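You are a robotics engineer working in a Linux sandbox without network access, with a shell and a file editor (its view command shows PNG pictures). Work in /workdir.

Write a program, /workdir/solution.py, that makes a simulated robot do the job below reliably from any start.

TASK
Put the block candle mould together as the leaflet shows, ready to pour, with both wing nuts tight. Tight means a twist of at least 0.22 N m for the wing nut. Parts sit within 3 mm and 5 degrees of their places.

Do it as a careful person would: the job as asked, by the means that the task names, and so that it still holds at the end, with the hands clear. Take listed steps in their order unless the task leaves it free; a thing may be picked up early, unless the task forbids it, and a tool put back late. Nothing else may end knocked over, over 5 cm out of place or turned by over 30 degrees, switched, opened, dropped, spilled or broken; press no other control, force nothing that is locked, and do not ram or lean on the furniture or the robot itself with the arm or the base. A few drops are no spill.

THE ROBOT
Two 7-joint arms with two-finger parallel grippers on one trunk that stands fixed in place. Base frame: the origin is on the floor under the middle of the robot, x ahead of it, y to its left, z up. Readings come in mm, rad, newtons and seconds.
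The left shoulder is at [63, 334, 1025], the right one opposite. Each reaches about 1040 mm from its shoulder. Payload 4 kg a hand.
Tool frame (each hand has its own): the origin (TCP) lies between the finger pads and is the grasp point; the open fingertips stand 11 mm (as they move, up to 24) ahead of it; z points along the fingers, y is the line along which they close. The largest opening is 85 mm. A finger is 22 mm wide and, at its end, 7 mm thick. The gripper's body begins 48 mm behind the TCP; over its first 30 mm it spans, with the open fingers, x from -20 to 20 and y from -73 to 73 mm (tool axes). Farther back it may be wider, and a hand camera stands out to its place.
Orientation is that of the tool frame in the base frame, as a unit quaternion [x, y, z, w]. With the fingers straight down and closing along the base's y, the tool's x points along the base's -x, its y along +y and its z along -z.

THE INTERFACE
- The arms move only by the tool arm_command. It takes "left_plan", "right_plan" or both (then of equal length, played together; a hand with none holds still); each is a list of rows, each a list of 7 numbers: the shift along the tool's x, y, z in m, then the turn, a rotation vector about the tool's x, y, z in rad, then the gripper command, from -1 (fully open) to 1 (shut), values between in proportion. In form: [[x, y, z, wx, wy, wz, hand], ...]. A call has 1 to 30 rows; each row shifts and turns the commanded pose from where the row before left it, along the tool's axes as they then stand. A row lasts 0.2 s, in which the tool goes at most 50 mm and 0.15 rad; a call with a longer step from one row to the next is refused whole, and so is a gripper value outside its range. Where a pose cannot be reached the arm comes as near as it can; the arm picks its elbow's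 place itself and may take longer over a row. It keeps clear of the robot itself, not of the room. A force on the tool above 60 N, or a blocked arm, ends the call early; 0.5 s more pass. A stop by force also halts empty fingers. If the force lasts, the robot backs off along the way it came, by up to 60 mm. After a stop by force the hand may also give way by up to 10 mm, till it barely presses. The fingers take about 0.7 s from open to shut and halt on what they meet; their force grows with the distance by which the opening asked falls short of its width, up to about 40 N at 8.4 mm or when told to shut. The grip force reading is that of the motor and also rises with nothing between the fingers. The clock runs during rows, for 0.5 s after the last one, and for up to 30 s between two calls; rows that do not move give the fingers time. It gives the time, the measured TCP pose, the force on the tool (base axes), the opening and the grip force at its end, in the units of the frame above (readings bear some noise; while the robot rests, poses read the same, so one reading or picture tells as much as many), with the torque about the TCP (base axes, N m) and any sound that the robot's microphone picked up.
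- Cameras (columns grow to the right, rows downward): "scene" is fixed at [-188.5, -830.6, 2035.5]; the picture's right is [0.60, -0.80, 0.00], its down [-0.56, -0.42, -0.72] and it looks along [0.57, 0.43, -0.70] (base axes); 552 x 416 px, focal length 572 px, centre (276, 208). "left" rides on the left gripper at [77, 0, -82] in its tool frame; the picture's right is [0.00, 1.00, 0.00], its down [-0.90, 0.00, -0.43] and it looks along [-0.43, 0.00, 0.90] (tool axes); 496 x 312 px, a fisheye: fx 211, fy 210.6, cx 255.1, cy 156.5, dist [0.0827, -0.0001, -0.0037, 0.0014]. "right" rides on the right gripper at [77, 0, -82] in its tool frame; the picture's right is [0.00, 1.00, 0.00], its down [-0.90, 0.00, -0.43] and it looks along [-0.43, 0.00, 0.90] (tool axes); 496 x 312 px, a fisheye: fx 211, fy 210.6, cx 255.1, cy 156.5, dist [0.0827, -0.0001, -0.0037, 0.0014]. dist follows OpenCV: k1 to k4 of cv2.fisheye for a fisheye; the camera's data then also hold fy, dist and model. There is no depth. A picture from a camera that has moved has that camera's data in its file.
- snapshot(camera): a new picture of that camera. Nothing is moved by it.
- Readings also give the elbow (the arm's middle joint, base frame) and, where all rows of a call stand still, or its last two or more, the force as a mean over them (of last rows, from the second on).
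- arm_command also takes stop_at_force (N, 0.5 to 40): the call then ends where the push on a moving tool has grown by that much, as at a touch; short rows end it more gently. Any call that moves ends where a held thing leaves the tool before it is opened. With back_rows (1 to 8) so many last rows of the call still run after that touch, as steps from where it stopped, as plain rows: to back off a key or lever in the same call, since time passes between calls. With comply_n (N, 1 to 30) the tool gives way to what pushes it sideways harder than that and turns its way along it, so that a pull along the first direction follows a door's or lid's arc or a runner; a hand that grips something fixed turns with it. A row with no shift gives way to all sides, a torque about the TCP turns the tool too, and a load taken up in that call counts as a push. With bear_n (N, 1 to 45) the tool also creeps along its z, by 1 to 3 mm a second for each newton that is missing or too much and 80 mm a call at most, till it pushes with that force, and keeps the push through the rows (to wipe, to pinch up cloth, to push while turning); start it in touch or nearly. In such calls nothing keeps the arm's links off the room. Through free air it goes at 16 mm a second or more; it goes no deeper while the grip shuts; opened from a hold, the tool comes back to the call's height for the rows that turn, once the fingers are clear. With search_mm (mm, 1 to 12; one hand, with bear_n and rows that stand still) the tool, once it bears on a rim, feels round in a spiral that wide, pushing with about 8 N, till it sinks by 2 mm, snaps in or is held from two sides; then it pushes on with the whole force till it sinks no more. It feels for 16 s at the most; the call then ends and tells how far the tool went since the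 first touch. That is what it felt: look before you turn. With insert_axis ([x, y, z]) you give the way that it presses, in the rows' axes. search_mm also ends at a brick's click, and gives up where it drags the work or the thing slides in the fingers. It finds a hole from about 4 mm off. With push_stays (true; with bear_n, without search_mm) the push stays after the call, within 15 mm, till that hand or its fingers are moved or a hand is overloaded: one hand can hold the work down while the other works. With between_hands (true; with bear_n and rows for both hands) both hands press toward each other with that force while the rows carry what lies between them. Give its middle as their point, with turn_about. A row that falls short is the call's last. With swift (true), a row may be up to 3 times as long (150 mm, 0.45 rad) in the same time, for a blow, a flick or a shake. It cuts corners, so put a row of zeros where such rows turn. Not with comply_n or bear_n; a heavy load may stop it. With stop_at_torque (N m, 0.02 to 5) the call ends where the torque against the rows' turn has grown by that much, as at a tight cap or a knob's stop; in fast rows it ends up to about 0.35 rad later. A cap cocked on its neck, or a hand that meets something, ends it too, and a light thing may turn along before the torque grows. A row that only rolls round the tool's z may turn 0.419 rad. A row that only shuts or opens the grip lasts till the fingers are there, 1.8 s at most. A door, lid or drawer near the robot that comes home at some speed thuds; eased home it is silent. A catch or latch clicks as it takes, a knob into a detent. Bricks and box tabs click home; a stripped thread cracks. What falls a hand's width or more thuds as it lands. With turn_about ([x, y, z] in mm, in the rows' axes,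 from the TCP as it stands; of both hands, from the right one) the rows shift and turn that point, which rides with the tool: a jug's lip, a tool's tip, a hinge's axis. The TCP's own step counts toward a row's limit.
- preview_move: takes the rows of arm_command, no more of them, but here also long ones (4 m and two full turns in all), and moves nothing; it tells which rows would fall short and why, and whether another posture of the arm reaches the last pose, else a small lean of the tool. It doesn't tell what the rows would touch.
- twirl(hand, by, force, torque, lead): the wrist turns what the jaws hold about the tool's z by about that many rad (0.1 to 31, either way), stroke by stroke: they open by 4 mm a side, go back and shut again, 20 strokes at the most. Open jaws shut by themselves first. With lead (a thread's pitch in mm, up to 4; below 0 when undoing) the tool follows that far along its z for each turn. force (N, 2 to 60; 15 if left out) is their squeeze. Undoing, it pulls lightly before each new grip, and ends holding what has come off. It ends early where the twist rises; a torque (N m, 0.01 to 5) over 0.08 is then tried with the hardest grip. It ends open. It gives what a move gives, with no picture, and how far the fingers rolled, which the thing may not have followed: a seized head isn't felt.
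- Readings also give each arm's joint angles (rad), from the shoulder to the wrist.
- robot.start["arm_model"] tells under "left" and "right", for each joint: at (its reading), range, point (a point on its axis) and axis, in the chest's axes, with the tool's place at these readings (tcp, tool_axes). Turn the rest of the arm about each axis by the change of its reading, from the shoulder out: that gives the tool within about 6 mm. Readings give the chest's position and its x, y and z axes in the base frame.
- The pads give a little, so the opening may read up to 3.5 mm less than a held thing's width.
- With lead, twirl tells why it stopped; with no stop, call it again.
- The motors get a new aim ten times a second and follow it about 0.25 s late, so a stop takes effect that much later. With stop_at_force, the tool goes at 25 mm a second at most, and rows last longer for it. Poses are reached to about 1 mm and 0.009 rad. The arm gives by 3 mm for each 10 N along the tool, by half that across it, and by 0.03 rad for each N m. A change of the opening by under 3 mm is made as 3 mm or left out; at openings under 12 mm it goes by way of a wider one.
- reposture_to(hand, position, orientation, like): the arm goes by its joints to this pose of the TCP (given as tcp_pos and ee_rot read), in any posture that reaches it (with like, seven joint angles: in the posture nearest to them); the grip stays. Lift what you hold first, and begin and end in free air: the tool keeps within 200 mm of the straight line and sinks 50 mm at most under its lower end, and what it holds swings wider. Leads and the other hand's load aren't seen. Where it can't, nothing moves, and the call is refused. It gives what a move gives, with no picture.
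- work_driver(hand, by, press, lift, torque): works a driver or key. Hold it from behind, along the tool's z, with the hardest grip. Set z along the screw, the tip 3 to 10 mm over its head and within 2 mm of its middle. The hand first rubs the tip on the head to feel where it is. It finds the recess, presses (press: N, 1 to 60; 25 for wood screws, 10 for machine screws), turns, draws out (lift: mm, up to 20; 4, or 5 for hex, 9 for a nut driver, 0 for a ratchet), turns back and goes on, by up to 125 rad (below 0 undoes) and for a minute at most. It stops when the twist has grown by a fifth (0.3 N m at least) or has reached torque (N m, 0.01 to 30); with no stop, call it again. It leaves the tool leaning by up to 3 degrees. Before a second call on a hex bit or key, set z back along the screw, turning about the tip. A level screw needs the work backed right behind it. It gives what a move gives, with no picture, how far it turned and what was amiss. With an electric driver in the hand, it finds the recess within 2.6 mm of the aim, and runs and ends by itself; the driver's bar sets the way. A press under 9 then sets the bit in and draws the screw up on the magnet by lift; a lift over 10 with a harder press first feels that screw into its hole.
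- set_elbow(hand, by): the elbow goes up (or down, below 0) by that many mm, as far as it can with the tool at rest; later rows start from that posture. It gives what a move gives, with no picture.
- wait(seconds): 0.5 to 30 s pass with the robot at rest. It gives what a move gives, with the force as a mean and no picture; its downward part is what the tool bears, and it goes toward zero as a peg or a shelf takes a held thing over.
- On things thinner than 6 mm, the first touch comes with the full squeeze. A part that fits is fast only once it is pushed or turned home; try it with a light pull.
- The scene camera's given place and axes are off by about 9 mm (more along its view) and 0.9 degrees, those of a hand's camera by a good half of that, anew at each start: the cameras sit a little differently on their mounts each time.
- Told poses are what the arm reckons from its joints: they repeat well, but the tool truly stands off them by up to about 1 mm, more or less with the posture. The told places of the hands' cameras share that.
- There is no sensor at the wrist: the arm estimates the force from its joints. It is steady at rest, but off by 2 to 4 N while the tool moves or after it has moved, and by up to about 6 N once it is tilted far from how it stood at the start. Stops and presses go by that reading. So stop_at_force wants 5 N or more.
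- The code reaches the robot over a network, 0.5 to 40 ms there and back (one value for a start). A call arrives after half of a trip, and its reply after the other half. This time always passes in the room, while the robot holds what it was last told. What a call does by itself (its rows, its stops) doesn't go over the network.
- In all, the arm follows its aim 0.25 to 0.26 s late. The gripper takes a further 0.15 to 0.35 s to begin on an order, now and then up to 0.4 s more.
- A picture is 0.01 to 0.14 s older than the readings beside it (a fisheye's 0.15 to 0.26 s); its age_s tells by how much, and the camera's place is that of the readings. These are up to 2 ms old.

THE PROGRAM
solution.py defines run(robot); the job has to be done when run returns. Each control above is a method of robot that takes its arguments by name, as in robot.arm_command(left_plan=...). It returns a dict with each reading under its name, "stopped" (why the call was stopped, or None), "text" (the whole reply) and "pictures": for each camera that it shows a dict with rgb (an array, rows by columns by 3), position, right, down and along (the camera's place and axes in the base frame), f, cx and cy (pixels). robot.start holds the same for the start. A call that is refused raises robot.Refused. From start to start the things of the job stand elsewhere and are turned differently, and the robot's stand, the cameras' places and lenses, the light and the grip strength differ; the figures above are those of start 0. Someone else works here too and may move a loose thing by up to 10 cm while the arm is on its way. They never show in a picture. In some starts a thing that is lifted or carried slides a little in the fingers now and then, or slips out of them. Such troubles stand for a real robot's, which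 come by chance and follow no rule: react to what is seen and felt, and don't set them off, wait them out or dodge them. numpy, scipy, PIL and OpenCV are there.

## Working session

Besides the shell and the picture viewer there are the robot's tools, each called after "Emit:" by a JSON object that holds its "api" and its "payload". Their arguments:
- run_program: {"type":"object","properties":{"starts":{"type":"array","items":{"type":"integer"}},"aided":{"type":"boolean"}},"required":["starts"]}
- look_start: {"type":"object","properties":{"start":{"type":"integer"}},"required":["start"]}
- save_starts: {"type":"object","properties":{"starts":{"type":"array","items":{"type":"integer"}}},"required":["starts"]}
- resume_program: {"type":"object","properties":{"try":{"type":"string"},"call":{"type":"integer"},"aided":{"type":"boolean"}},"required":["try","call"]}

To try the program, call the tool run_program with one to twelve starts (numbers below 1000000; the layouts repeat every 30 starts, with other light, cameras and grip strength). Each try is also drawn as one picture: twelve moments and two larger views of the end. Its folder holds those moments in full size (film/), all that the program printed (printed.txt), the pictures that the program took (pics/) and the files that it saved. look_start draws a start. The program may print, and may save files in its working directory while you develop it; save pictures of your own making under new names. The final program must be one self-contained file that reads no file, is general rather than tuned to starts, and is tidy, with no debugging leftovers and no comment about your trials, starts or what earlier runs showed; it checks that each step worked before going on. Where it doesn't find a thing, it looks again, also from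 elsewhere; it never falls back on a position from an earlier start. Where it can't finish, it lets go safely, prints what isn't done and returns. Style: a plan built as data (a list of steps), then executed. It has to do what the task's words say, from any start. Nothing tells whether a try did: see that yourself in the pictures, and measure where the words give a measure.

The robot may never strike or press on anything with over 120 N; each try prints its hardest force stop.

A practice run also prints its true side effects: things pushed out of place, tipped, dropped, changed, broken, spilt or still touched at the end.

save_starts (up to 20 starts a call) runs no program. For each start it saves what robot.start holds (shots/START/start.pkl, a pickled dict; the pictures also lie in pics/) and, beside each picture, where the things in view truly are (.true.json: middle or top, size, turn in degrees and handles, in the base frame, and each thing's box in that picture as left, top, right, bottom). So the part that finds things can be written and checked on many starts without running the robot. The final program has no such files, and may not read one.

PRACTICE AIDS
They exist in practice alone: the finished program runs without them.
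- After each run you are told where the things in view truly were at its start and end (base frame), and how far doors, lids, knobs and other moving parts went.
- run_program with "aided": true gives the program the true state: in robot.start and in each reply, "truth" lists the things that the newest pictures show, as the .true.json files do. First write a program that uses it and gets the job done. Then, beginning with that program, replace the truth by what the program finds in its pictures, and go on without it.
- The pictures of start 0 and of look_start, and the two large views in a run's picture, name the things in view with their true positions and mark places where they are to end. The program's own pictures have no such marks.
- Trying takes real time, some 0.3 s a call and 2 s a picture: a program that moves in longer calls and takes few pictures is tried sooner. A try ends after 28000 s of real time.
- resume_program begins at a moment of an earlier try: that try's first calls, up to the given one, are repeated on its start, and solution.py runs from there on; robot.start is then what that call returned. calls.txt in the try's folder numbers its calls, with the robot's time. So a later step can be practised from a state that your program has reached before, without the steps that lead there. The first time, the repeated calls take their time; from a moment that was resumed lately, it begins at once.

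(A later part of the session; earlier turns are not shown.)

```bash
cd /workdir && cat src/d_arm.py src/e_grips.py
```

```text
# --------------------------------------------------------------------------- arm

OPEN = 85.0
SHOULDER = np.array([60.0, -330.0, 1025.0])
WRIST = 309.5        # from the wrist to the TCP
REACH = 724.0        # from the shoulder to the wrist, a little short of a straight arm
SWING = 115.0        # how far the camera's side may be turned from facing away from the shoulder
CRUISE = 155.0       # height over the table at which the hand and its load pass over the parts
ELBOW_UP = [0, 0.5, 0, 1, 0, 1.6, 0]
HAND = skin([box(-57, -33, -23, 23, -123, -82), box(36, 75, -15, 15, -127, -101), box(61, 104, -25, 25, -119, -80),
             box(-38, 38, -38, 38, -131, -100), box(-48, 73, -48, 48, -220, -128), box(-48, 48, -48, 48, -340, -220)], 9)


def hand_points(opening):
    fingers = finger_boxes(opening)
    return np.vstack([skin(fingers[:4], 4), skin(fingers[4:], 8), HAND])


def bearing(pose):
    """Direction from the shoulder to a pose."""
    return np.degrees(np.arctan2(*(pose[:3, 3] - SHOULDER)[1::-1]))


def tool_yaw(tool):
    return np.degrees(np.arctan2(tool[0, 1], -tool[1, 1]))


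def within_reach(tool):
    """The pose, drawn level towards the shoulder as far as the arm's length demands."""
    x, y, z = (tool @ (0, 0, -WRIST, 1))[:3] - SHOULDER
    excess = max(0, 1 - np.sqrt(max(REACH ** 2 - z ** 2, 0)) / np.hypot(x, y))
    return frame(-excess * x, -excess * y) @ tool


def reachable(tool):
    """The hand is within reach, comes from above with its fingers level, and points neither back nor too far round."""
    back = -(frame(yaw=-bearing(tool)) @ tool)[0, 2]
    return (tool[2, 2] < -0.48 and abs(tool[2, 1]) < 0.45 and back < 0.3
            and abs(wrapped(tool_yaw(tool) - bearing(tool))) <= SWING and np.allclose(within_reach(tool), tool))


def ascent(tool, points, cruise=CRUISE):
    """Poses that take the tool up until some points of its own are all at the cruising height."""
    rise = max(TABLE + cruise - apply(tool, points)[:, 2].min(), 0)
    return [tool] + [within_reach(raised(tool, height)) for height in np.linspace(0, rise, int(rise / 12) + 2)[1:]]


def crossing(start, end):
    """Poses from one to another that never turn the camera's side to the robot."""
    turn = tool_yaw(end) - tool_yaw(start)
    rest = difference(frame(yaw=turn) @ start, end)[3:]
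    poses = []
    for share in np.linspace(0, 1, int(max(offset(start, end) / 40, abs(turn) / 8)) + 2)[1:]:
        pose = frame(yaw=share * turn) @ start @ twist([0, 0, 0, *share * rest])
        pose[:3, 3] = start[:3, 3] + share * (end - start)[:3, 3]
        poses.append(within_reach(pose))
    return poses


class Arm:
    """One arm: its latest readings, and its moves."""

    def __init__(self, robot, side):
        self.robot, self.side, self.opening, self.loaded = robot, side, OPEN, False
        self.read(robot.start)

    def read(self, reply):
        self.tool = frame(*reply[f"{self.side}_tcp_pos"])
        self.tool[:3, :3] = Rotation.from_quat(reply[f"{self.side}_ee_rot"]).as_matrix()
        self.width, self.torque = reply[f"{self.side}_grip_width"], reply[f"{self.side}_ft_torque"][2]

    def play(self, steps, **limits):
        """Run steps of the tool; tell whether one of the given limits ended them."""
        rows = [[*np.divide(step[:3], 1000).tolist(), *np.radians(step[3:]).tolist(), float(1 - 2 * self.opening / OPEN)]
                for step in steps]
        for first in range(0, len(rows), 30):
            reply = self.robot.arm_command(**{f"{self.side}_plan": rows[first:first + 30]}, **limits)
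            self.read(reply)
            if reply["stopped"]:
                if "left the tool" in reply["stopped"]:
                    self.loaded = False
                    raise Slipped("the part slipped out of the fingers")
                if not limits:
                    raise Blocked(reply["stopped"])
                return True
        return False

    def move(self, *poses, stride=35, turn=8, **limits):
        """Go through some poses, by at most stride mm and turn degrees a row."""
        steps, loaded = [], self.loaded
        for start, end in zip((self.tool, *poses), poses):
            whole = difference(start, end)
            count = int(max(np.linalg.norm(whole[:3]) / stride, np.linalg.norm(whole[3:]) / turn)) + 1
            marks = start @ twist(np.linspace(0, 1, count + 1)[:, None] * whole)
            steps += [difference(a, b) for a, b in zip(marks, marks[1:])]
        try:
            return self.play(steps, **limits)
        except Slipped:
            if loaded:
                raise
        # The fingers have only left something that they pressed on.
        nearest = np.argmin([offset(self.tool, pose) for pose in poses])
        return self.move(*poses[nearest:], stride=stride, turn=turn, **limits)

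    def settle(self, goal, tolerance=0.3):
        """Go to a pose nearby, and take out what the arm falls short of it."""
        self.move(goal, stride=10)
        for _ in range(5):
            error = difference(self.tool, goal)
            if np.hypot(*(goal - self.tool)[:2, 3]) < tolerance and np.linalg.norm(error[3:]) < tolerance:
                break
            if offset(self.tool, goal) > 5:
                raise Blocked("the arm can't reach the part's place")
            self.play([0.7 * error, np.zeros(6)])

    def wiggle(self):
        """Bear down lightly and feel round in a small spiral, till what is held sinks."""
        self.play([np.zeros(6)] * 3, bear_n=8, search_mm=2, insert_axis=(-self.tool[2, :3]).tolist())

    def grip(self, opening):
        opening = float(np.clip(opening, 0, OPEN))
        if opening != self.opening:
            self.opening = opening
            self.play([np.zeros(6)])

    def rest(self):
        self.read(self.robot.wait(seconds=0.5))

    def reposture(self, goal):
        """Go by the joints to a pose in free air, with the elbow high."""
        self.read(self.robot.reposture_to(hand=self.side, position=goal[:3, 3].tolist(), like=ELBOW_UP,
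                                          orientation=Rotation.from_matrix(goal[:3, :3]).as_quat().tolist()))

    def unfold(self, x, y):
        self.move(raised(self.tool, max(TABLE + 300 - self.tool[2, 3], 0)))
        self.reposture(frame(x, y, TABLE + 300) @ pointing(0, 0))

    def look(self):
        self.rest()
        return View(self.robot.snapshot(camera=self.side)["pictures"][self.side], self.tool, self.width)


# ------------------------------------------------------------------------- grips

@dataclass(frozen=True)
class Grip:
    """Two faces of a part on which the fingers can close."""
    width: float             # between the faces, when they are gripped
    low: float               # how low the fingertips go ...
    top: float               # ... and where the faces end, over the part's foot
    leans: tuple             # how far the hand may lean, the best first
    yaws: tuple = (0,)       # where it may lean to; the fingers close across that
    at: tuple = (0, 0)       # the middle between the faces
    spare: float = 14        # how much wider the fingers open to take the part ...
    slack: float = 5         # ... and to let it go
    squeeze: float = 11      # how much narrower they are told to shut

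    def pads(self, lean, depth):
        """The tool's pose about a point that is to lie between the pads, their lowest corner this far under it."""
        slope, side = np.tan(np.radians(abs(lean))) + 1e-9, -1 if lean < 0 else 1
        back = (min(22 * np.cos(np.radians(lean)), depth / slope) - depth * slope) / 2
        return frame(-side * back, 0, -depth) @ pointing(0, lean) @ frame(side * 11, 0, -fingertip(self.width))

    def tool(self, yaw, lean):
        """The tool's pose in the frame of the part as it stands upright."""
        return frame(*self.at, self.top, yaw) @ self.pads(lean, self.top - self.low)

    def tool_from_above(self, pose, yaw, lean, depth):
        """The tool's pose in the frame of the part as it lies at some pose."""
        faces = frame(*self.at, (self.low + self.top) / 2, yaw)
        x, _, z = (pose @ faces)[2, :3]
        return faces @ twist([0, 0, 0, 0, np.degrees(np.arctan2(x, z)), 0]) @ self.pads(lean, depth)


@dataclass(frozen=True)
class Seat:
    """Where a part belongs on the mould."""
    places: tuple            # poses on the base; it may take any that is free
    lead: float              # how high over its place it first meets anything
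    period: float = 180      # the turn after which it sits just as well
    aside: tuple = (0, 0)    # it waits this far to the side till it is aimed
    short: float = 0         # it is let go this far over its place ...
    snug: float = 4          # ... or up to this much higher, if it sticks ...
    finish: Optional[Callable] = None      # ... and this takes it the rest of the way
    drops: float = 0         # it drops this last bit by itself, so the fingers need no room there
    feel: float = 1.0        # spacing of the spots at which to feel for the way in
    swings: bool = False     # the part swings in the fingers, so they go back to the middle once its tip is in
    wiggles: int = 0         # at how many steps on its way it may have to be worked down
    landmark: bool = False   # its colour marks the mould from then on


@dataclass
class Hold:
    """A way to take a part and put it somewhere."""
    part: Part
    grip: Grip
    turn: float              # under which of its symmetries the part is taken
    tool: np.ndarray         # in the frame of the part so turned
    place: Optional[np.ndarray] = None     # in the frame of the mould's base
    cost: float = 0


def turns(period):
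    return np.arange(0, 360, max(period, 30))


def cramp(vision, hold, pose, spare, lift):
    """How short of room the hand is on its way down to a hold on the part at some pose, and up again."""
    part, tool = hold.part, pose @ hold.tool
    if not (reachable(tool) and reachable(raised(tool, lift))):
        return np.inf
    hand = hand_points(hold.grip.width + spare)
    elsewhere = None if np.allclose(pose, part.pose @ frame(yaw=hold.turn)) else part
    if apply(tool, hand)[:, 2].min() < TABLE + 0.4 or vision.room(apply(tool, hand), but=elsewhere) < 0.4:
        return np.inf
    load = apply(np.linalg.inv(hold.tool), skin(part.shape.solids, 8)) if lift else hand[:1]
    room = np.inf
    for step in ascent(raised(tool, 4), np.vstack([hand, load])):
        room = min(room, vision.room(apply(step, hand), but=elsewhere))
        if np.hypot(*(step - tool)[:2, 3]) > 0.5:
            room = min(room, vision.room(apply(step, load), but=part) - 3)
        if room < 2:
            return np.inf
    return 1.5 * max(0, 7 - room)


def awkwardness(tool):
    return abs(wrapped(tool_yaw(tool) - bearing(tool))) / 45 + 10 * abs(tool[2, 1])


def holds(part):
    """All the ways to take a part where it stands or lies."""
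    for (rank, grip), turn in product(enumerate(part.grips), turns(part.shape.period)):
        pose = part.pose @ frame(yaw=turn)
        for yaw in grip.yaws:
            tools = [(order, grip.tool(yaw, lean)) for order, lean in enumerate(grip.leans)]
            if part.leans() and abs((pose @ frame(yaw=yaw))[2, 1]) < 0.4:
                tools += [(abs(lean) / 10 + order, grip.tool_from_above(pose, yaw, lean, depth))
                          for lean, (order, depth) in product(range(-40, 61, 10), enumerate((6, 4, 2.5, 1)))]
            for cost, tool in tools:
                if reachable(pose @ tool):
                    cost += 4 * rank + 3 * (yaw % 30 > 0) + awkwardness(pose @ tool)
                    yield Hold(part, grip, turn, tool, cost=cost)


def best_hold(vision, parts, base, places, lift=5, short=0):
    """The easiest way, with room at both ends, to take one of the parts to one of the places; None if there is none."""
    best = None
    for hold in sorted((hold for part in parts for hold in holds(part)), key=lambda option: option.cost):
        if best and hold.cost >= best.cost:
            break
        ends = [place for place in places if reachable(raised(base @ place @ hold.tool, short))]
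        if ends:
            hold.cost += cramp(vision, hold, hold.part.pose @ frame(yaw=hold.turn), hold.grip.spare, hold.part.lift)
        for place in ends:
            cost, least = hold.cost + awkwardness(base @ place @ hold.tool), best.cost if best else np.inf
            if cost < least:
                cost += cramp(vision, hold, raised(base @ place, short), hold.grip.slack, lift)
            if cost < least:
                best = replace(hold, place=place, cost=cost)
    return best


def ring_grips(x, y, height, **options):
    leans = (40, 35, 45, 30, 50, 25, 20, 10, 0)
    return Grip(x, 1.5, height, leans, (90,), (0, -7), **options), Grip(y, 1.5, height, leans, **options)


def kit():
    """The parts, in the order in which they are looked for."""
    leans = (25, 30, 35, 40, 20, 45, 10, 0)
    pinches = [Grip(2.8, 79, 90, leans, (yaw, yaw + 180), at, spare=12, slack=10)
               for yaw, at in ((90, (21.6, 0)), (0, (10, 16.6)), (0, (10, -16.6)))]
    rods = [Grip(12, low, low + 14, (45, 50, 40, 55), tuple(range(0, 360, 15)), (x, 0), spare=10, slack=10)
            for low in (36, 58) for x in (-ROD, ROD)]
    backs = [Grip(36, 68, 84, (), (0, 180), (12, 0))]
    hub = Grip(14, 1.5, 10, (35, 30, 40, 25, 45, 20, 10, 0), (0, -12, 12), slack=8)
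    wings = Grip(36, 14, 18, (), (90,))
    flat = (FIRM, SUNK, TURNED)
    return [
        Part("base", base_shape(), rods, lift=0),
        Part("leaflet", leaflet_shape()),
        Part("rack", rack_shape()),
        Part("seal", seal_shape(), ring_grips(54.5, 45, 11.6, spare=21, slack=13, squeeze=0), flat, soft=True),
        Part("wide band", band_shape(30.8, 25.8, blue), ring_grips(61.6, 51.6, 14), flat, reversible=True),
        Part("narrow band", band_shape(27.8, 22.8, yellow), ring_grips(55.6, 45.6, 14), flat, reversible=True),
        *(Part("half", half_shape(), pinches + backs, (FIRM, SUNK)) for _ in range(2)),
        Part("bridge", bridge_shape(), [Grip(24, 3, 10, (0, 10, 20), (0, 180), slack=8)], flat,
             level=16, lift=20, reversible=True),
        Part("funnel", funnel_shape(), [Grip(44.5, 54, 67, (20, 25, 30, 10, 35))], (FIRM,),
             level=30, lift=20, stands=False),
        Part("pin", pin_shape(), [Grip(11, 100, 112.5, (25, 30, 20, 35))], (SWUNG,), level=12, lift=38, stands=False),
        *(Part("nut", nut_shape(), [hub, wings], flat, level=8, lift=20) for _ in range(2)),
    ]
```

```bash
cd /workdir && cat src/f_job.py
```

```text
# --------------------------------------------------------------------------- job

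WORKSPACE = (490, 870, -640, 310)
NUT_REACH = 634.0    # level distance from the shoulder up to which an upright hand can turn a nut
NUT_TORQUE = 0.45    # N m
SEATED = 4.0         # as the pictures show it, no corner of a seated part is farther than this from its place
ATTEMPTS = 5
FEEL = np.array([(0, 0)] + [(radius * np.cos(angle), radius * np.sin(angle))
                            for radius, count in ((1, 6), (2, 10)) for angle in np.arange(count) * 2 * np.pi / count])


def around(point, radius=140):
    return point[0] - radius, point[0] + radius, point[1] - radius, point[1] + radius


class Job:
    """What is known of the parts, and the things that the right hand does with them."""

    def __init__(self, robot):
        self.arm, self.left_arm = Arm(robot, "right"), Arm(robot, "left")
        self.vision = Vision(kit())
        self.base = self.vision.parts[0]
        self.filled = []                       # places that are taken
        self.origin = None                     # where the held part came from

    # ---- moving

    def load(self):
        return next((part for part in self.vision.parts if part.held), None)

    def body(self):
        """Points on the hand and on what it holds, in the tool frame."""
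        part = self.load()
        carried = [apply(part.pose, skin(part.shape.solids, 8))] if part else []
        return np.vstack([hand_points(self.arm.opening), *carried])

    def way_up(self, tool):
        tops = [apply(part.pose, part.shape.solids[:, 1])[:, 2].max() for part in self.vision.standing() if part.grips]
        return ascent(tool, self.body(), max([CRUISE] + [top - TABLE + 15 for top in tops]))

    def rise(self):
        self.arm.move(*self.way_up(self.arm.tool)[1:])

    def travel(self, goal):
        """Go up, and across to the cruising height over a pose."""
        up, top = self.way_up(self.arm.tool), self.way_up(goal)[-1]
        self.arm.move(*up[1:], *(self.way_up(pose)[-1] for pose in crossing(up[-1], top)), stride=45, turn=8.5)
        if offset(self.arm.tool, top) > 5 or np.linalg.norm(difference(self.arm.tool, top)[3:]) > 3:
            self.arm.reposture(top)

    def descend(self, goal):
        """Come down to a pose, and tell whether the way was free."""
        way = [pose for pose in self.way_up(goal)[:0:-1] if pose[2, 3] < self.arm.tool[2, 3] + 1]
        return not self.arm.move(*way, goal, stride=12, stop_at_force=10)

    # ---- looking

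    def view_at(self, point, yaw=0, back=40, height=245, lean=25):
        """A picture from some way back of a point, with the hand facing it in the direction yaw."""
        goal = frame(*point[:2], TABLE + height, yaw) @ frame(-back) @ pointing(0, lean)
        goal[0, 3] = min(goal[0, 3], 700)
        self.travel(goal)
        return self.arm.look()

    def overview(self):
        return [self.view_at((565, y)) for y in (-510, -350, -190, -30, 130)]

    def side_views(self, point):
        return [self.view_at(point, bearing(frame(*point)) + yaw, 130, 165, 45) for yaw in (55, -55)]

    def sweeps(self, part):
        """Sets of views, each with the area that it shows, from near where a part was to all over the table."""
        if part.pose is not None:
            point = apply(part.pose, [part.shape.middle])[0]
            yield [self.view_at(point, bearing(part.pose) + yaw, back)
                   for yaw, back in ((-45, 120), (0, 60), (45, 120))], around(point, 170)
        yield self.overview(), WORKSPACE
        yield [self.view_at((640, y), height=215, lean=35) for y in range(200, -600, -130)], WORKSPACE

    def locate(self, part, views=()):
        """Find a part in some views; failing that, search for it in others, in whatever stance it is."""
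        vision = self.vision
        if views and vision.find(part, views, WORKSPACE if part.pose is None else around(part.pose[:2, 3])):
            return
        self.arm.grip(OPEN)
        for views, area in self.sweeps(part):
            if not part.slides:
                if vision.find(part, views, area):
                    return
                continue
            for spot in Search(vision, part, views).spots(area, 3):
                if Search(vision, part, [*self.side_views(spot), self.view_at(spot, height=190)]).find(around(spot, 45)):
                    return
        raise Trouble(f"the {part.name} can't be found")

    def update(self, target, view):
        """Check a part and those round it in a view, and tell whether any of them has been moved."""
        vision, before = self.vision, {part: part.pose for part in self.vision.standing()}
        for part in before:
            near = part is not target and np.hypot(*(part.pose - target.pose)[:2, 3]) < 200
            if near and vision.in_sight(view, part, part.pose, part.shape.inside).mean() > 0.6:
                if not vision.refined(part, [view], part.pose)[1]:
                    vision.find(part, [view], around(part.pose[:2, 3]))
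        self.locate(target, [view])
        return any(part.shape.shift(part.pose, pose) > 7 for part, pose in before.items())

    def survey(self):
        """Find the base, learn from it how the camera sits on the hand, and then find the other parts."""
        vision, base = self.vision, self.base
        for _ in range(3):
            wide = self.overview()
            self.locate(base, wide)
            close = [self.view_at(base.pose[:2, 3], *where) for where in (
                (70, 10, 180, 15), (35, 30, 185, 40), (0, 0, 220, 25), (-35, 30, 185, 40), (-70, 10, 180, 15))]
            vision.mount = CAMERA
            base.pose = vision.fit(base, close, base.pose, UPRIGHT, (8, 6, 4, 3, 2), calibrate=True)
            base.pose = vision.fit(base, close + wide, base.pose, UPRIGHT, (3, 2, 1.5, 1.5), calibrate=True)
            if min(vision.match(base, [view], base.pose) for view in close + wide[2:3]) > CONFIRMED:
                break
        else:
            raise Trouble("the pictures of the base don't agree")
        for part in vision.parts[1:]:
            try:
                self.locate(part, wide)
            except Trouble:
                if part.grips:
                    raise

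    def sight_load(self, view, slides):
        """Measure how the held part lies in the fingers, allowing for some ways to slide; tell whether it fits."""
        vision, part = self.vision, self.load()
        pads, down = frame(z=fingertip(self.arm.width) - 8), -view.tool[2, :3] * (1, 0, 1)
        options = []
        for slide in slides:
            moves = twist([(*sunk * down, roll, pitch, 0)
                           for sunk, roll, pitch in product(slide.sinkings, slide.rolls, slide.pitches)])
            pose = vision.sweep(part, [view], part.pose, pads @ moves @ np.linalg.inv(pads) @ part.pose)
            pose = vision.fit(part, [view], pose, slide.play, pivot=np.linalg.inv(part.pose) @ pads)
            options.append((slide.credit * vision.support(part, [view], pose), pose))
        pose = max(options, key=lambda option: option[0])[1]
        if vision.match(part, [view], pose) > CONFIRMED:
            part.pose = pose
            return True
        return False

    def sight_base(self, view):
        """Make the pose of the mould exact, and tell whether it was still in its place."""
        vision, base = self.vision, self.base
        pose = vision.fit(base, [view], vision.sweep(base, [view], base.pose, base.pose @ NUDGES),
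                          (1.5, 1.5, 0, 0, 0, 1), prior=base.pose)
        if vision.match(base, [view], pose) > CONFIRMED:
            base.pose = pose
            return True
        self.locate(base, [view])
        return False

    # ---- taking and leaving

    def take(self, hold):
        """Close the fingers on a part; False if things have moved, so that it has to be planned anew."""
        part, grip, arm = hold.part, hold.grip, self.arm
        part.pose = part.pose @ frame(yaw=hold.turn)
        arm.grip(OPEN)
        self.travel(part.pose @ hold.tool)
        if self.update(part, arm.look()):
            return False
        self.travel(part.pose @ hold.tool)
        arm.grip(grip.width + grip.spare)
        if self.descend(within_reach(raised(part.pose @ hold.tool, 28))):
            view = arm.look()
            pose = self.vision.fit(part, [view], part.pose, (2, 2, 0, 0, 0, 2), pivot=part.middle(part.pose))
            if self.vision.match(part, [view], pose) > CONFIRMED:
                part.pose, goal = pose, pose @ hold.tool
                arm.settle(raised(goal, 20), tolerance=0.6)
                arm.move(goal, stride=4, stop_at_force=8)
                if offset(arm.tool, goal) < 2.5:
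                    arm.grip(max(grip.width - grip.squeeze, 0))
                    if abs(arm.width - grip.width) < 3.5:
                        return True
                    arm.grip(grip.width + grip.spare)
        self.rise()
        self.locate(part)
        return False

    def lift(self, hold):
        part = hold.part
        self.origin = part.pose
        part.pose, part.held, self.arm.loaded = np.linalg.inv(self.arm.tool) @ part.pose, True, True
        part.shape = part.gripped(hold.grip)

    def release(self, opening):
        part = self.load()
        part.pose, part.shape = self.arm.tool @ part.pose, part.free_shape
        part.held = self.arm.loaded = False
        self.arm.grip(opening)
        return part

    def set_down(self, pose, opening):
        """Lower the held part to a pose till it touches, and let go of it there."""
        goal = pose @ np.linalg.inv(self.load().pose)
        self.travel(goal)
        if self.descend(raised(goal, 12)):
            self.arm.move(raised(goal, -2), stride=2, stop_at_force=6)
        self.release(opening).pose = pose
        self.rise()

    def let_go(self):
        """Put back what is still held and take the hand up; return the part that was last in it, if any."""
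        part, opening = self.load(), max(self.arm.opening, self.arm.width + 12)
        if part and self.arm.loaded:
            self.set_down(self.origin, opening)
        elif part:
            self.release(opening).pose[2, 3] = TABLE
        elif self.arm.opening < self.arm.width - 3:
            self.arm.grip(opening)
        self.rise()
        return part

    def stances(self, part):
        """Groups of ways to leave a part on the table, from upright to as it lies."""
        yaws = [frame(yaw=heading(self.base.pose) + yaw) for yaw in (0, 90, 180, 270)]
        if part.stands:
            yield yaws
        for tip in (20, 90)[not part.stands:]:
            if tilt(part.pose) > tip + 45:
                yield [yaw @ twist([0, 0, 0, sign * tip, 0, 0]) for yaw, sign in product(yaws, (1, -1))]
        if tilt(part.pose) > 45:
            top = np.degrees(np.arctan2(part.pose[1, 2], part.pose[0, 2]))
            yield [frame(yaw=yaw - top) @ part.pose for yaw in (150, 180, 210)]

    def free_poses(self, part, stances, count=40):
        """Poses in some stances on the free part of the table, the handiest first."""
        points, poses = skin(part.shape.solids, 8), []
        spots = sorted(product(range(545, 700, 30), range(-150, 200, 30)),
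                       key=lambda spot: np.hypot(spot[0] - 580, spot[1] - self.base.pose[1, 3] - 180))
        for spot, stance in product(spots, stances):
            placed = apply(stance, points)
            pose = frame(*spot - placed[:, :2].mean(0), TABLE - placed[:, 2].min()) @ stance
            if len(poses) < count and self.vision.room(apply(pose, points), but=part) >= 20:
                poses.append(pose)
        return poses

    def make_room(self, parts, onward):
        """Move a part that can't go to the mould as it is to a free spot, in a stance that is nearer to that."""
        for part in parts:
            for stances in self.stances(part):
                poses = [pose for pose in self.free_poses(part, stances)
                         if tilt(pose) > 1 or onward([replace(part, pose=pose)])]
                hold = best_hold(self.vision, [part], np.eye(4), poses)
                if hold:
                    if self.take(hold):
                        self.lift(hold)
                        self.set_down(hold.place, hold.grip.width + hold.grip.spare)
                        self.locate(part)
                    return
        raise Trouble(f"there is no room to take the {parts[0].name}")

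    # ---- fitting

    def aim(self, hold, seat):
        """Bring the held part over its place, correcting the way by what the camera shows; tell whether that worked."""
        part = hold.part

        def hover():
            return self.base.pose @ hold.place @ frame(*seat.aside, seat.lead + 10) @ np.linalg.inv(part.pose)

        self.travel(hover())
        view = self.arm.look()
        if not (self.sight_load(view, part.slides) and self.sight_base(view)):
            return False
        self.travel(hover())
        if not self.descend(hover()):
            return False
        for _ in range(4):
            view = self.arm.look()
            if not (self.sight_load(view, part.slides[:1]) and self.sight_base(view)):
                return False
            error = difference(self.arm.tool, hover())
            if np.linalg.norm(error[:3]) < 2 and np.linalg.norm(error[3:]) < 1.5:
                return True
            self.arm.settle(hover())
        return False

    def lower(self, hold, seat, spots):
        """Lower the held part into its place, trying some spots round it if it is stopped short."""
        arm, place, grasp = self.arm, self.base.pose @ hold.place, np.linalg.inv(hold.part.pose)
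        goal, height = place @ grasp, seat.lead + 2
        if any(seat.aside):
            arm.move(place @ frame(*seat.aside, height) @ grasp, stride=4)
        for spot in spots:
            shifted = frame(*spot * seat.feel) @ goal
            arm.settle(raised(shifted, height))
            way = [raised(shifted, height - 15), goal] if seat.swings and height > 40 else [shifted]
            arm.move(*way[:-1], raised(way[-1], seat.short - 1.5), stride=2, stop_at_force=6)
            for wiggle in range(seat.wiggles + 1):
                if wiggle:
                    arm.wiggle()
                gap = (arm.tool - goal)[2, 3]
                if gap < seat.short + seat.snug:
                    return True
            height = gap + 3
            arm.move(raised(arm.tool, 3))
        return False

    def insert(self, hold, seat):
        """Put the held part in its place and let go of it; False if it doesn't go in and is still held."""
        for count in (1, 7, 7, 17):
            aimed = self.aim(hold, seat)
            try:
                done = aimed and self.lower(hold, seat, FEEL[:1 if seat.wiggles else count])
            except Slipped:
                done = True      # it is left on its way in; the check that follows tells whether it sits
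            if done:
                self.release(hold.grip.width + hold.grip.slack)
                return True
        return False

    def bring(self, parts, places, seat):
        """Take one of the parts to one of the places and leave it there; return the hold by which that went."""
        def onward(parts):
            ready = [part for part in parts if not (part.leans() and part.stands)]
            return best_hold(self.vision, ready, self.base.pose, places,
                             seat.lead - seat.short + 5, seat.short + seat.drops)

        for _ in range(3 * ATTEMPTS):
            with suppress(Slipped, Blocked):
                lost = self.let_go()
                if lost:
                    self.locate(lost)
                hold = onward(parts)
                if hold is None:
                    self.arm.grip(OPEN)
                    if not any([self.update(part, self.view_at(part.pose[:2, 3])) for part in parts]):
                        self.make_room(parts, onward)
                elif self.take(hold):
                    self.lift(hold)
                    if self.insert(hold, seat):
                        return hold
        raise Trouble(f"the {parts[0].name} can't be brought to its place")

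    def gap(self, hold, seat):
        """Look at a part that has been left on the mould, and tell how far any of it is from its place."""
        vision, base, part = self.vision, self.base, hold.part
        part.pose = base.pose @ hold.place
        self.rise()
        self.arm.grip(OPEN)
        views = self.side_views(part.pose[:2, 3])
        base.pose = vision.fit(base, views, base.pose, (1.5, 1.5, 0, 0, 0, 1))
        place = base.pose @ hold.place
        spins = range(-90, 90, 4) if seat.period < part.shape.period else [0]
        poses = place @ twist([(0, 0, z, 0, 0, spin) for z, spin in product(np.arange(0, 20, 0.5), spins)])
        pose = vision.sweep(part, views, place, poses)
        part.pose = vision.fit(part, views, pose, (1, 1, 1, 1, 1, 2), pivot=part.middle(pose))
        if seat.period == ROUND:
            place = place @ frame(yaw=heading(part.pose) - heading(place))
        return part.shape.shift(part.pose, place) if vision.match(part, views, part.pose) > CONFIRMED else np.inf

    def seated(self, hold, seat):
        """Take a part that has been left on the mould the rest of its way, and tell whether it then sits."""
        finished = seat.finish is None
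        for _ in range(ATTEMPTS):
            with suppress(Slipped, Blocked):
                self.let_go()
                gap = self.gap(hold, seat)
                if finished or gap == np.inf:
                    return gap < SEATED
                finished = seat.finish(self, hold)
        return False

    def put(self, name, seat):
        """Put a part of this name in a free place of its seat, and from then on treat it as a piece of the mould."""
        parts = [part for part in self.vision.parts if part.name == name]
        free = [place for place in seat.places if not any(np.allclose(place, taken) for taken in self.filled)]
        for _ in range(ATTEMPTS):
            hold = self.bring(parts, [place @ frame(yaw=turn) for place in free for turn in turns(seat.period)], seat)
            if self.seated(hold, seat):
                part, place = hold.part, hold.place
                self.filled.append(min(free, key=lambda option: np.abs(option - place).sum()))
                if seat.period == ROUND:
                    place = place @ frame(yaw=heading(part.pose) - heading(self.base.pose @ place))
                self.base.shape = self.base.shape.joined(part.shape, place, seat.landmark)
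                self.vision.parts.remove(part)
                return
            self.locate(hold.part)
        raise Trouble(f"the {name} doesn't stay in its place")

    def press(self, goal, opening):
        """Push down with the fingertips till the tool is at a pose, and tell whether it got there."""
        arm = self.arm
        arm.grip(opening)
        self.travel(goal)
        if self.descend(raised(goal, 18)):
            arm.settle(raised(goal, 18))
            for depth in (3, 4, 6, 8, 10, 12):
                if arm.move(raised(goal, -depth), stride=2, stop_at_force=40) or (arm.tool - goal)[2, 3] < 0:
                    break
        gap = (arm.tool - goal)[2, 3]
        arm.move(raised(arm.tool, 10), stride=3)
        self.rise()
        return -4 < gap < 1.8

    def press_seal(self, hold):
        """Push the seal home with a fingertip on each of two opposite corners, so that it stays level."""
        place, pusher = self.base.pose @ hold.place, Grip(64, 12, 13, (0,), (50, 130, 230, 310))
        best = min((Hold(hold.part, pusher, 0, pusher.tool(yaw, 0)) for yaw in pusher.yaws),
                   key=lambda option: awkwardness(place @ option.tool) + cramp(self.vision, option, place, 0, 0))
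        return self.press(place @ best.tool, pusher.width)

    def press_half(self, hold):
        """Push a half home with shut fingers on the wall by which it was held."""
        return self.press(raised(self.base.pose @ hold.place @ hold.tool, hold.grip.top - hold.grip.low), 0)

    def tighten(self, hold):
        """Run a nut down its stud by half turns of the upright hand, and tell whether it has got tight."""
        arm, nut, place = self.arm, hold.part, self.base.pose @ hold.place
        hub = frame(*place[:3, 3]) @ Grip(14, 2, 10, ()).tool(0, 0)
        last = bearing(hub) - 90
        yaw = last + 10 + (heading(nut.pose) - last - 10) % 180
        height, stops = np.clip((nut.pose - place)[2, 3], 0, 6), 0

        def at(yaw, height):
            return frame(*hub[:2, 3], hub[2, 3] + height) @ pointing(yaw, 0)

        arm.grip(44)
        self.travel(at(yaw, height))
        if not self.descend(at(yaw, height + 16)):
            return False
        arm.settle(at(yaw, height + 16))
        arm.move(at(yaw, height), stride=4, stop_at_force=8)
        for _ in range(24):
            arm.settle(at(yaw, height), tolerance=0.6)
            arm.grip(0)
            if abs(arm.width - 14) > 3:
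                return False
            turn = yaw - last
            count = int(turn / (11 if height < 1.6 else 22)) + 1
            stopped = arm.play([[0, 0, turn / 360 / count, 0, 0, turn / count]] * count, stop_at_torque=NUT_TORQUE)
            reached = last + (tool_yaw(arm.tool) - last + 45) % 360 - 45
            height, stops = max(height - (yaw - reached) / 360, 0), (stops + 1) * stopped
            arm.grip(44)
            if stops == 2:
                return True
            yaw = reached + 180 * (reached < last + 40)
            arm.play([[0, 0, 0, 0, 0, (reached - yaw) / 8]] * 8)
        return False

    def draw_near(self):
        """Slide the base nearer by a rod if that is too far away to turn a nut on."""
        base = self.base
        for _ in range(2 * ATTEMPTS):
            rods = {x: (base.pose @ (x, 0, 0, 1))[:2] - SHOULDER[:2] for x in (-ROD, ROD)}
            x, way = max(rods.items(), key=lambda rod: np.hypot(*rod[1]))
            excess = np.hypot(*way) - NUT_REACH
            if excess < 0:
                return
            options = [replace(hold, cost=hold.cost + cramp(self.vision, hold, base.pose, hold.grip.spare, 0))
                       for hold in holds(base) if hold.grip.at[0] == x and not hold.turn]
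            hold = min(options, key=lambda option: option.cost, default=None)
            if hold is None or hold.cost == np.inf:
                break
            with suppress(Slipped, Blocked):
                if self.take(hold):
                    pull = frame(*-way * min(excess + 3, 25) / np.hypot(*way))
                    self.arm.move(pull @ self.arm.tool, stride=3, stop_at_force=35)
            self.let_go()
            self.locate(base)
        raise Trouble("the base stands too far away")

    def get_ready(self):
        self.left_arm.unfold(330, 400)
        self.arm.unfold(450, -330)

    def withdraw(self):
        self.let_go()
        self.travel(frame(450, -330, TABLE + 300) @ pointing(0, 0))


# -------------------------------------------------------------------------- plan

SEAL = Seat((frame(z=16),), lead=17, short=17.5, finish=Job.press_seal, landmark=True)
HALF = Seat((frame(z=20), frame(z=20, yaw=180)), lead=12, period=360, aside=(4, 0), snug=6, feel=0.9,
            finish=Job.press_half)
WIDE_BAND = Seat((frame(z=48),), lead=34, snug=10, landmark=True)
NARROW_BAND = Seat((frame(z=82),), lead=28, snug=10, landmark=True)
BRIDGE = Seat((frame(z=110),), lead=23, period=360, snug=2.5, wiggles=4)
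NUT = Seat((frame(-ROD, z=120), frame(ROD, z=120)), lead=13, period=ROUND, short=6, snug=5.5, feel=0.8,
           finish=Job.tighten)
PIN = Seat((frame(z=23),), lead=97, period=ROUND, aside=(0, 5), snug=8, drops=7, feel=1.5, swings=True)
FUNNEL = Seat((frame(POUR, z=106),), lead=14, period=ROUND, snug=10, feel=2)

PLAN = [
    ("unfold the arms", Job.get_ready),
    ("find the parts", Job.survey),
    ("put the seal over the boss", Job.put, "seal", SEAL),
    ("stand the first half in the seal", Job.put, "half", HALF),
    ("stand the second half in the seal", Job.put, "half", HALF),
    ("slide the wide band on", Job.put, "wide band", WIDE_BAND),
    ("slide the narrow band on", Job.put, "narrow band", NARROW_BAND),
    ("have the studs within reach", Job.draw_near),
    ("lay the bridge on the studs", Job.put, "bridge", BRIDGE),
    ("screw the first wing nut tight", Job.put, "nut", NUT),
    ("screw the second wing nut tight", Job.put, "nut", NUT),
    ("push the wick pin in", Job.put, "pin", PIN),
    ("set the funnel in", Job.put, "funnel", FUNNEL),
]


def run(robot):
    job = Job(robot)
    for index, (_, action, *arguments) in enumerate(PLAN):
        try:
            action(job, *arguments)
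        except (Trouble, robot.Refused) as trouble:
            print(f"Stopped, as {trouble}. Not done:", "; ".join(step[0] for step in PLAN[index:]))
            break
    else:
        print("The mould is ready to pour.")
    try:
        job.withdraw()
    except (Trouble, robot.Refused) as trouble:
        print(f"The hand is not clear, as {trouble}.")
```

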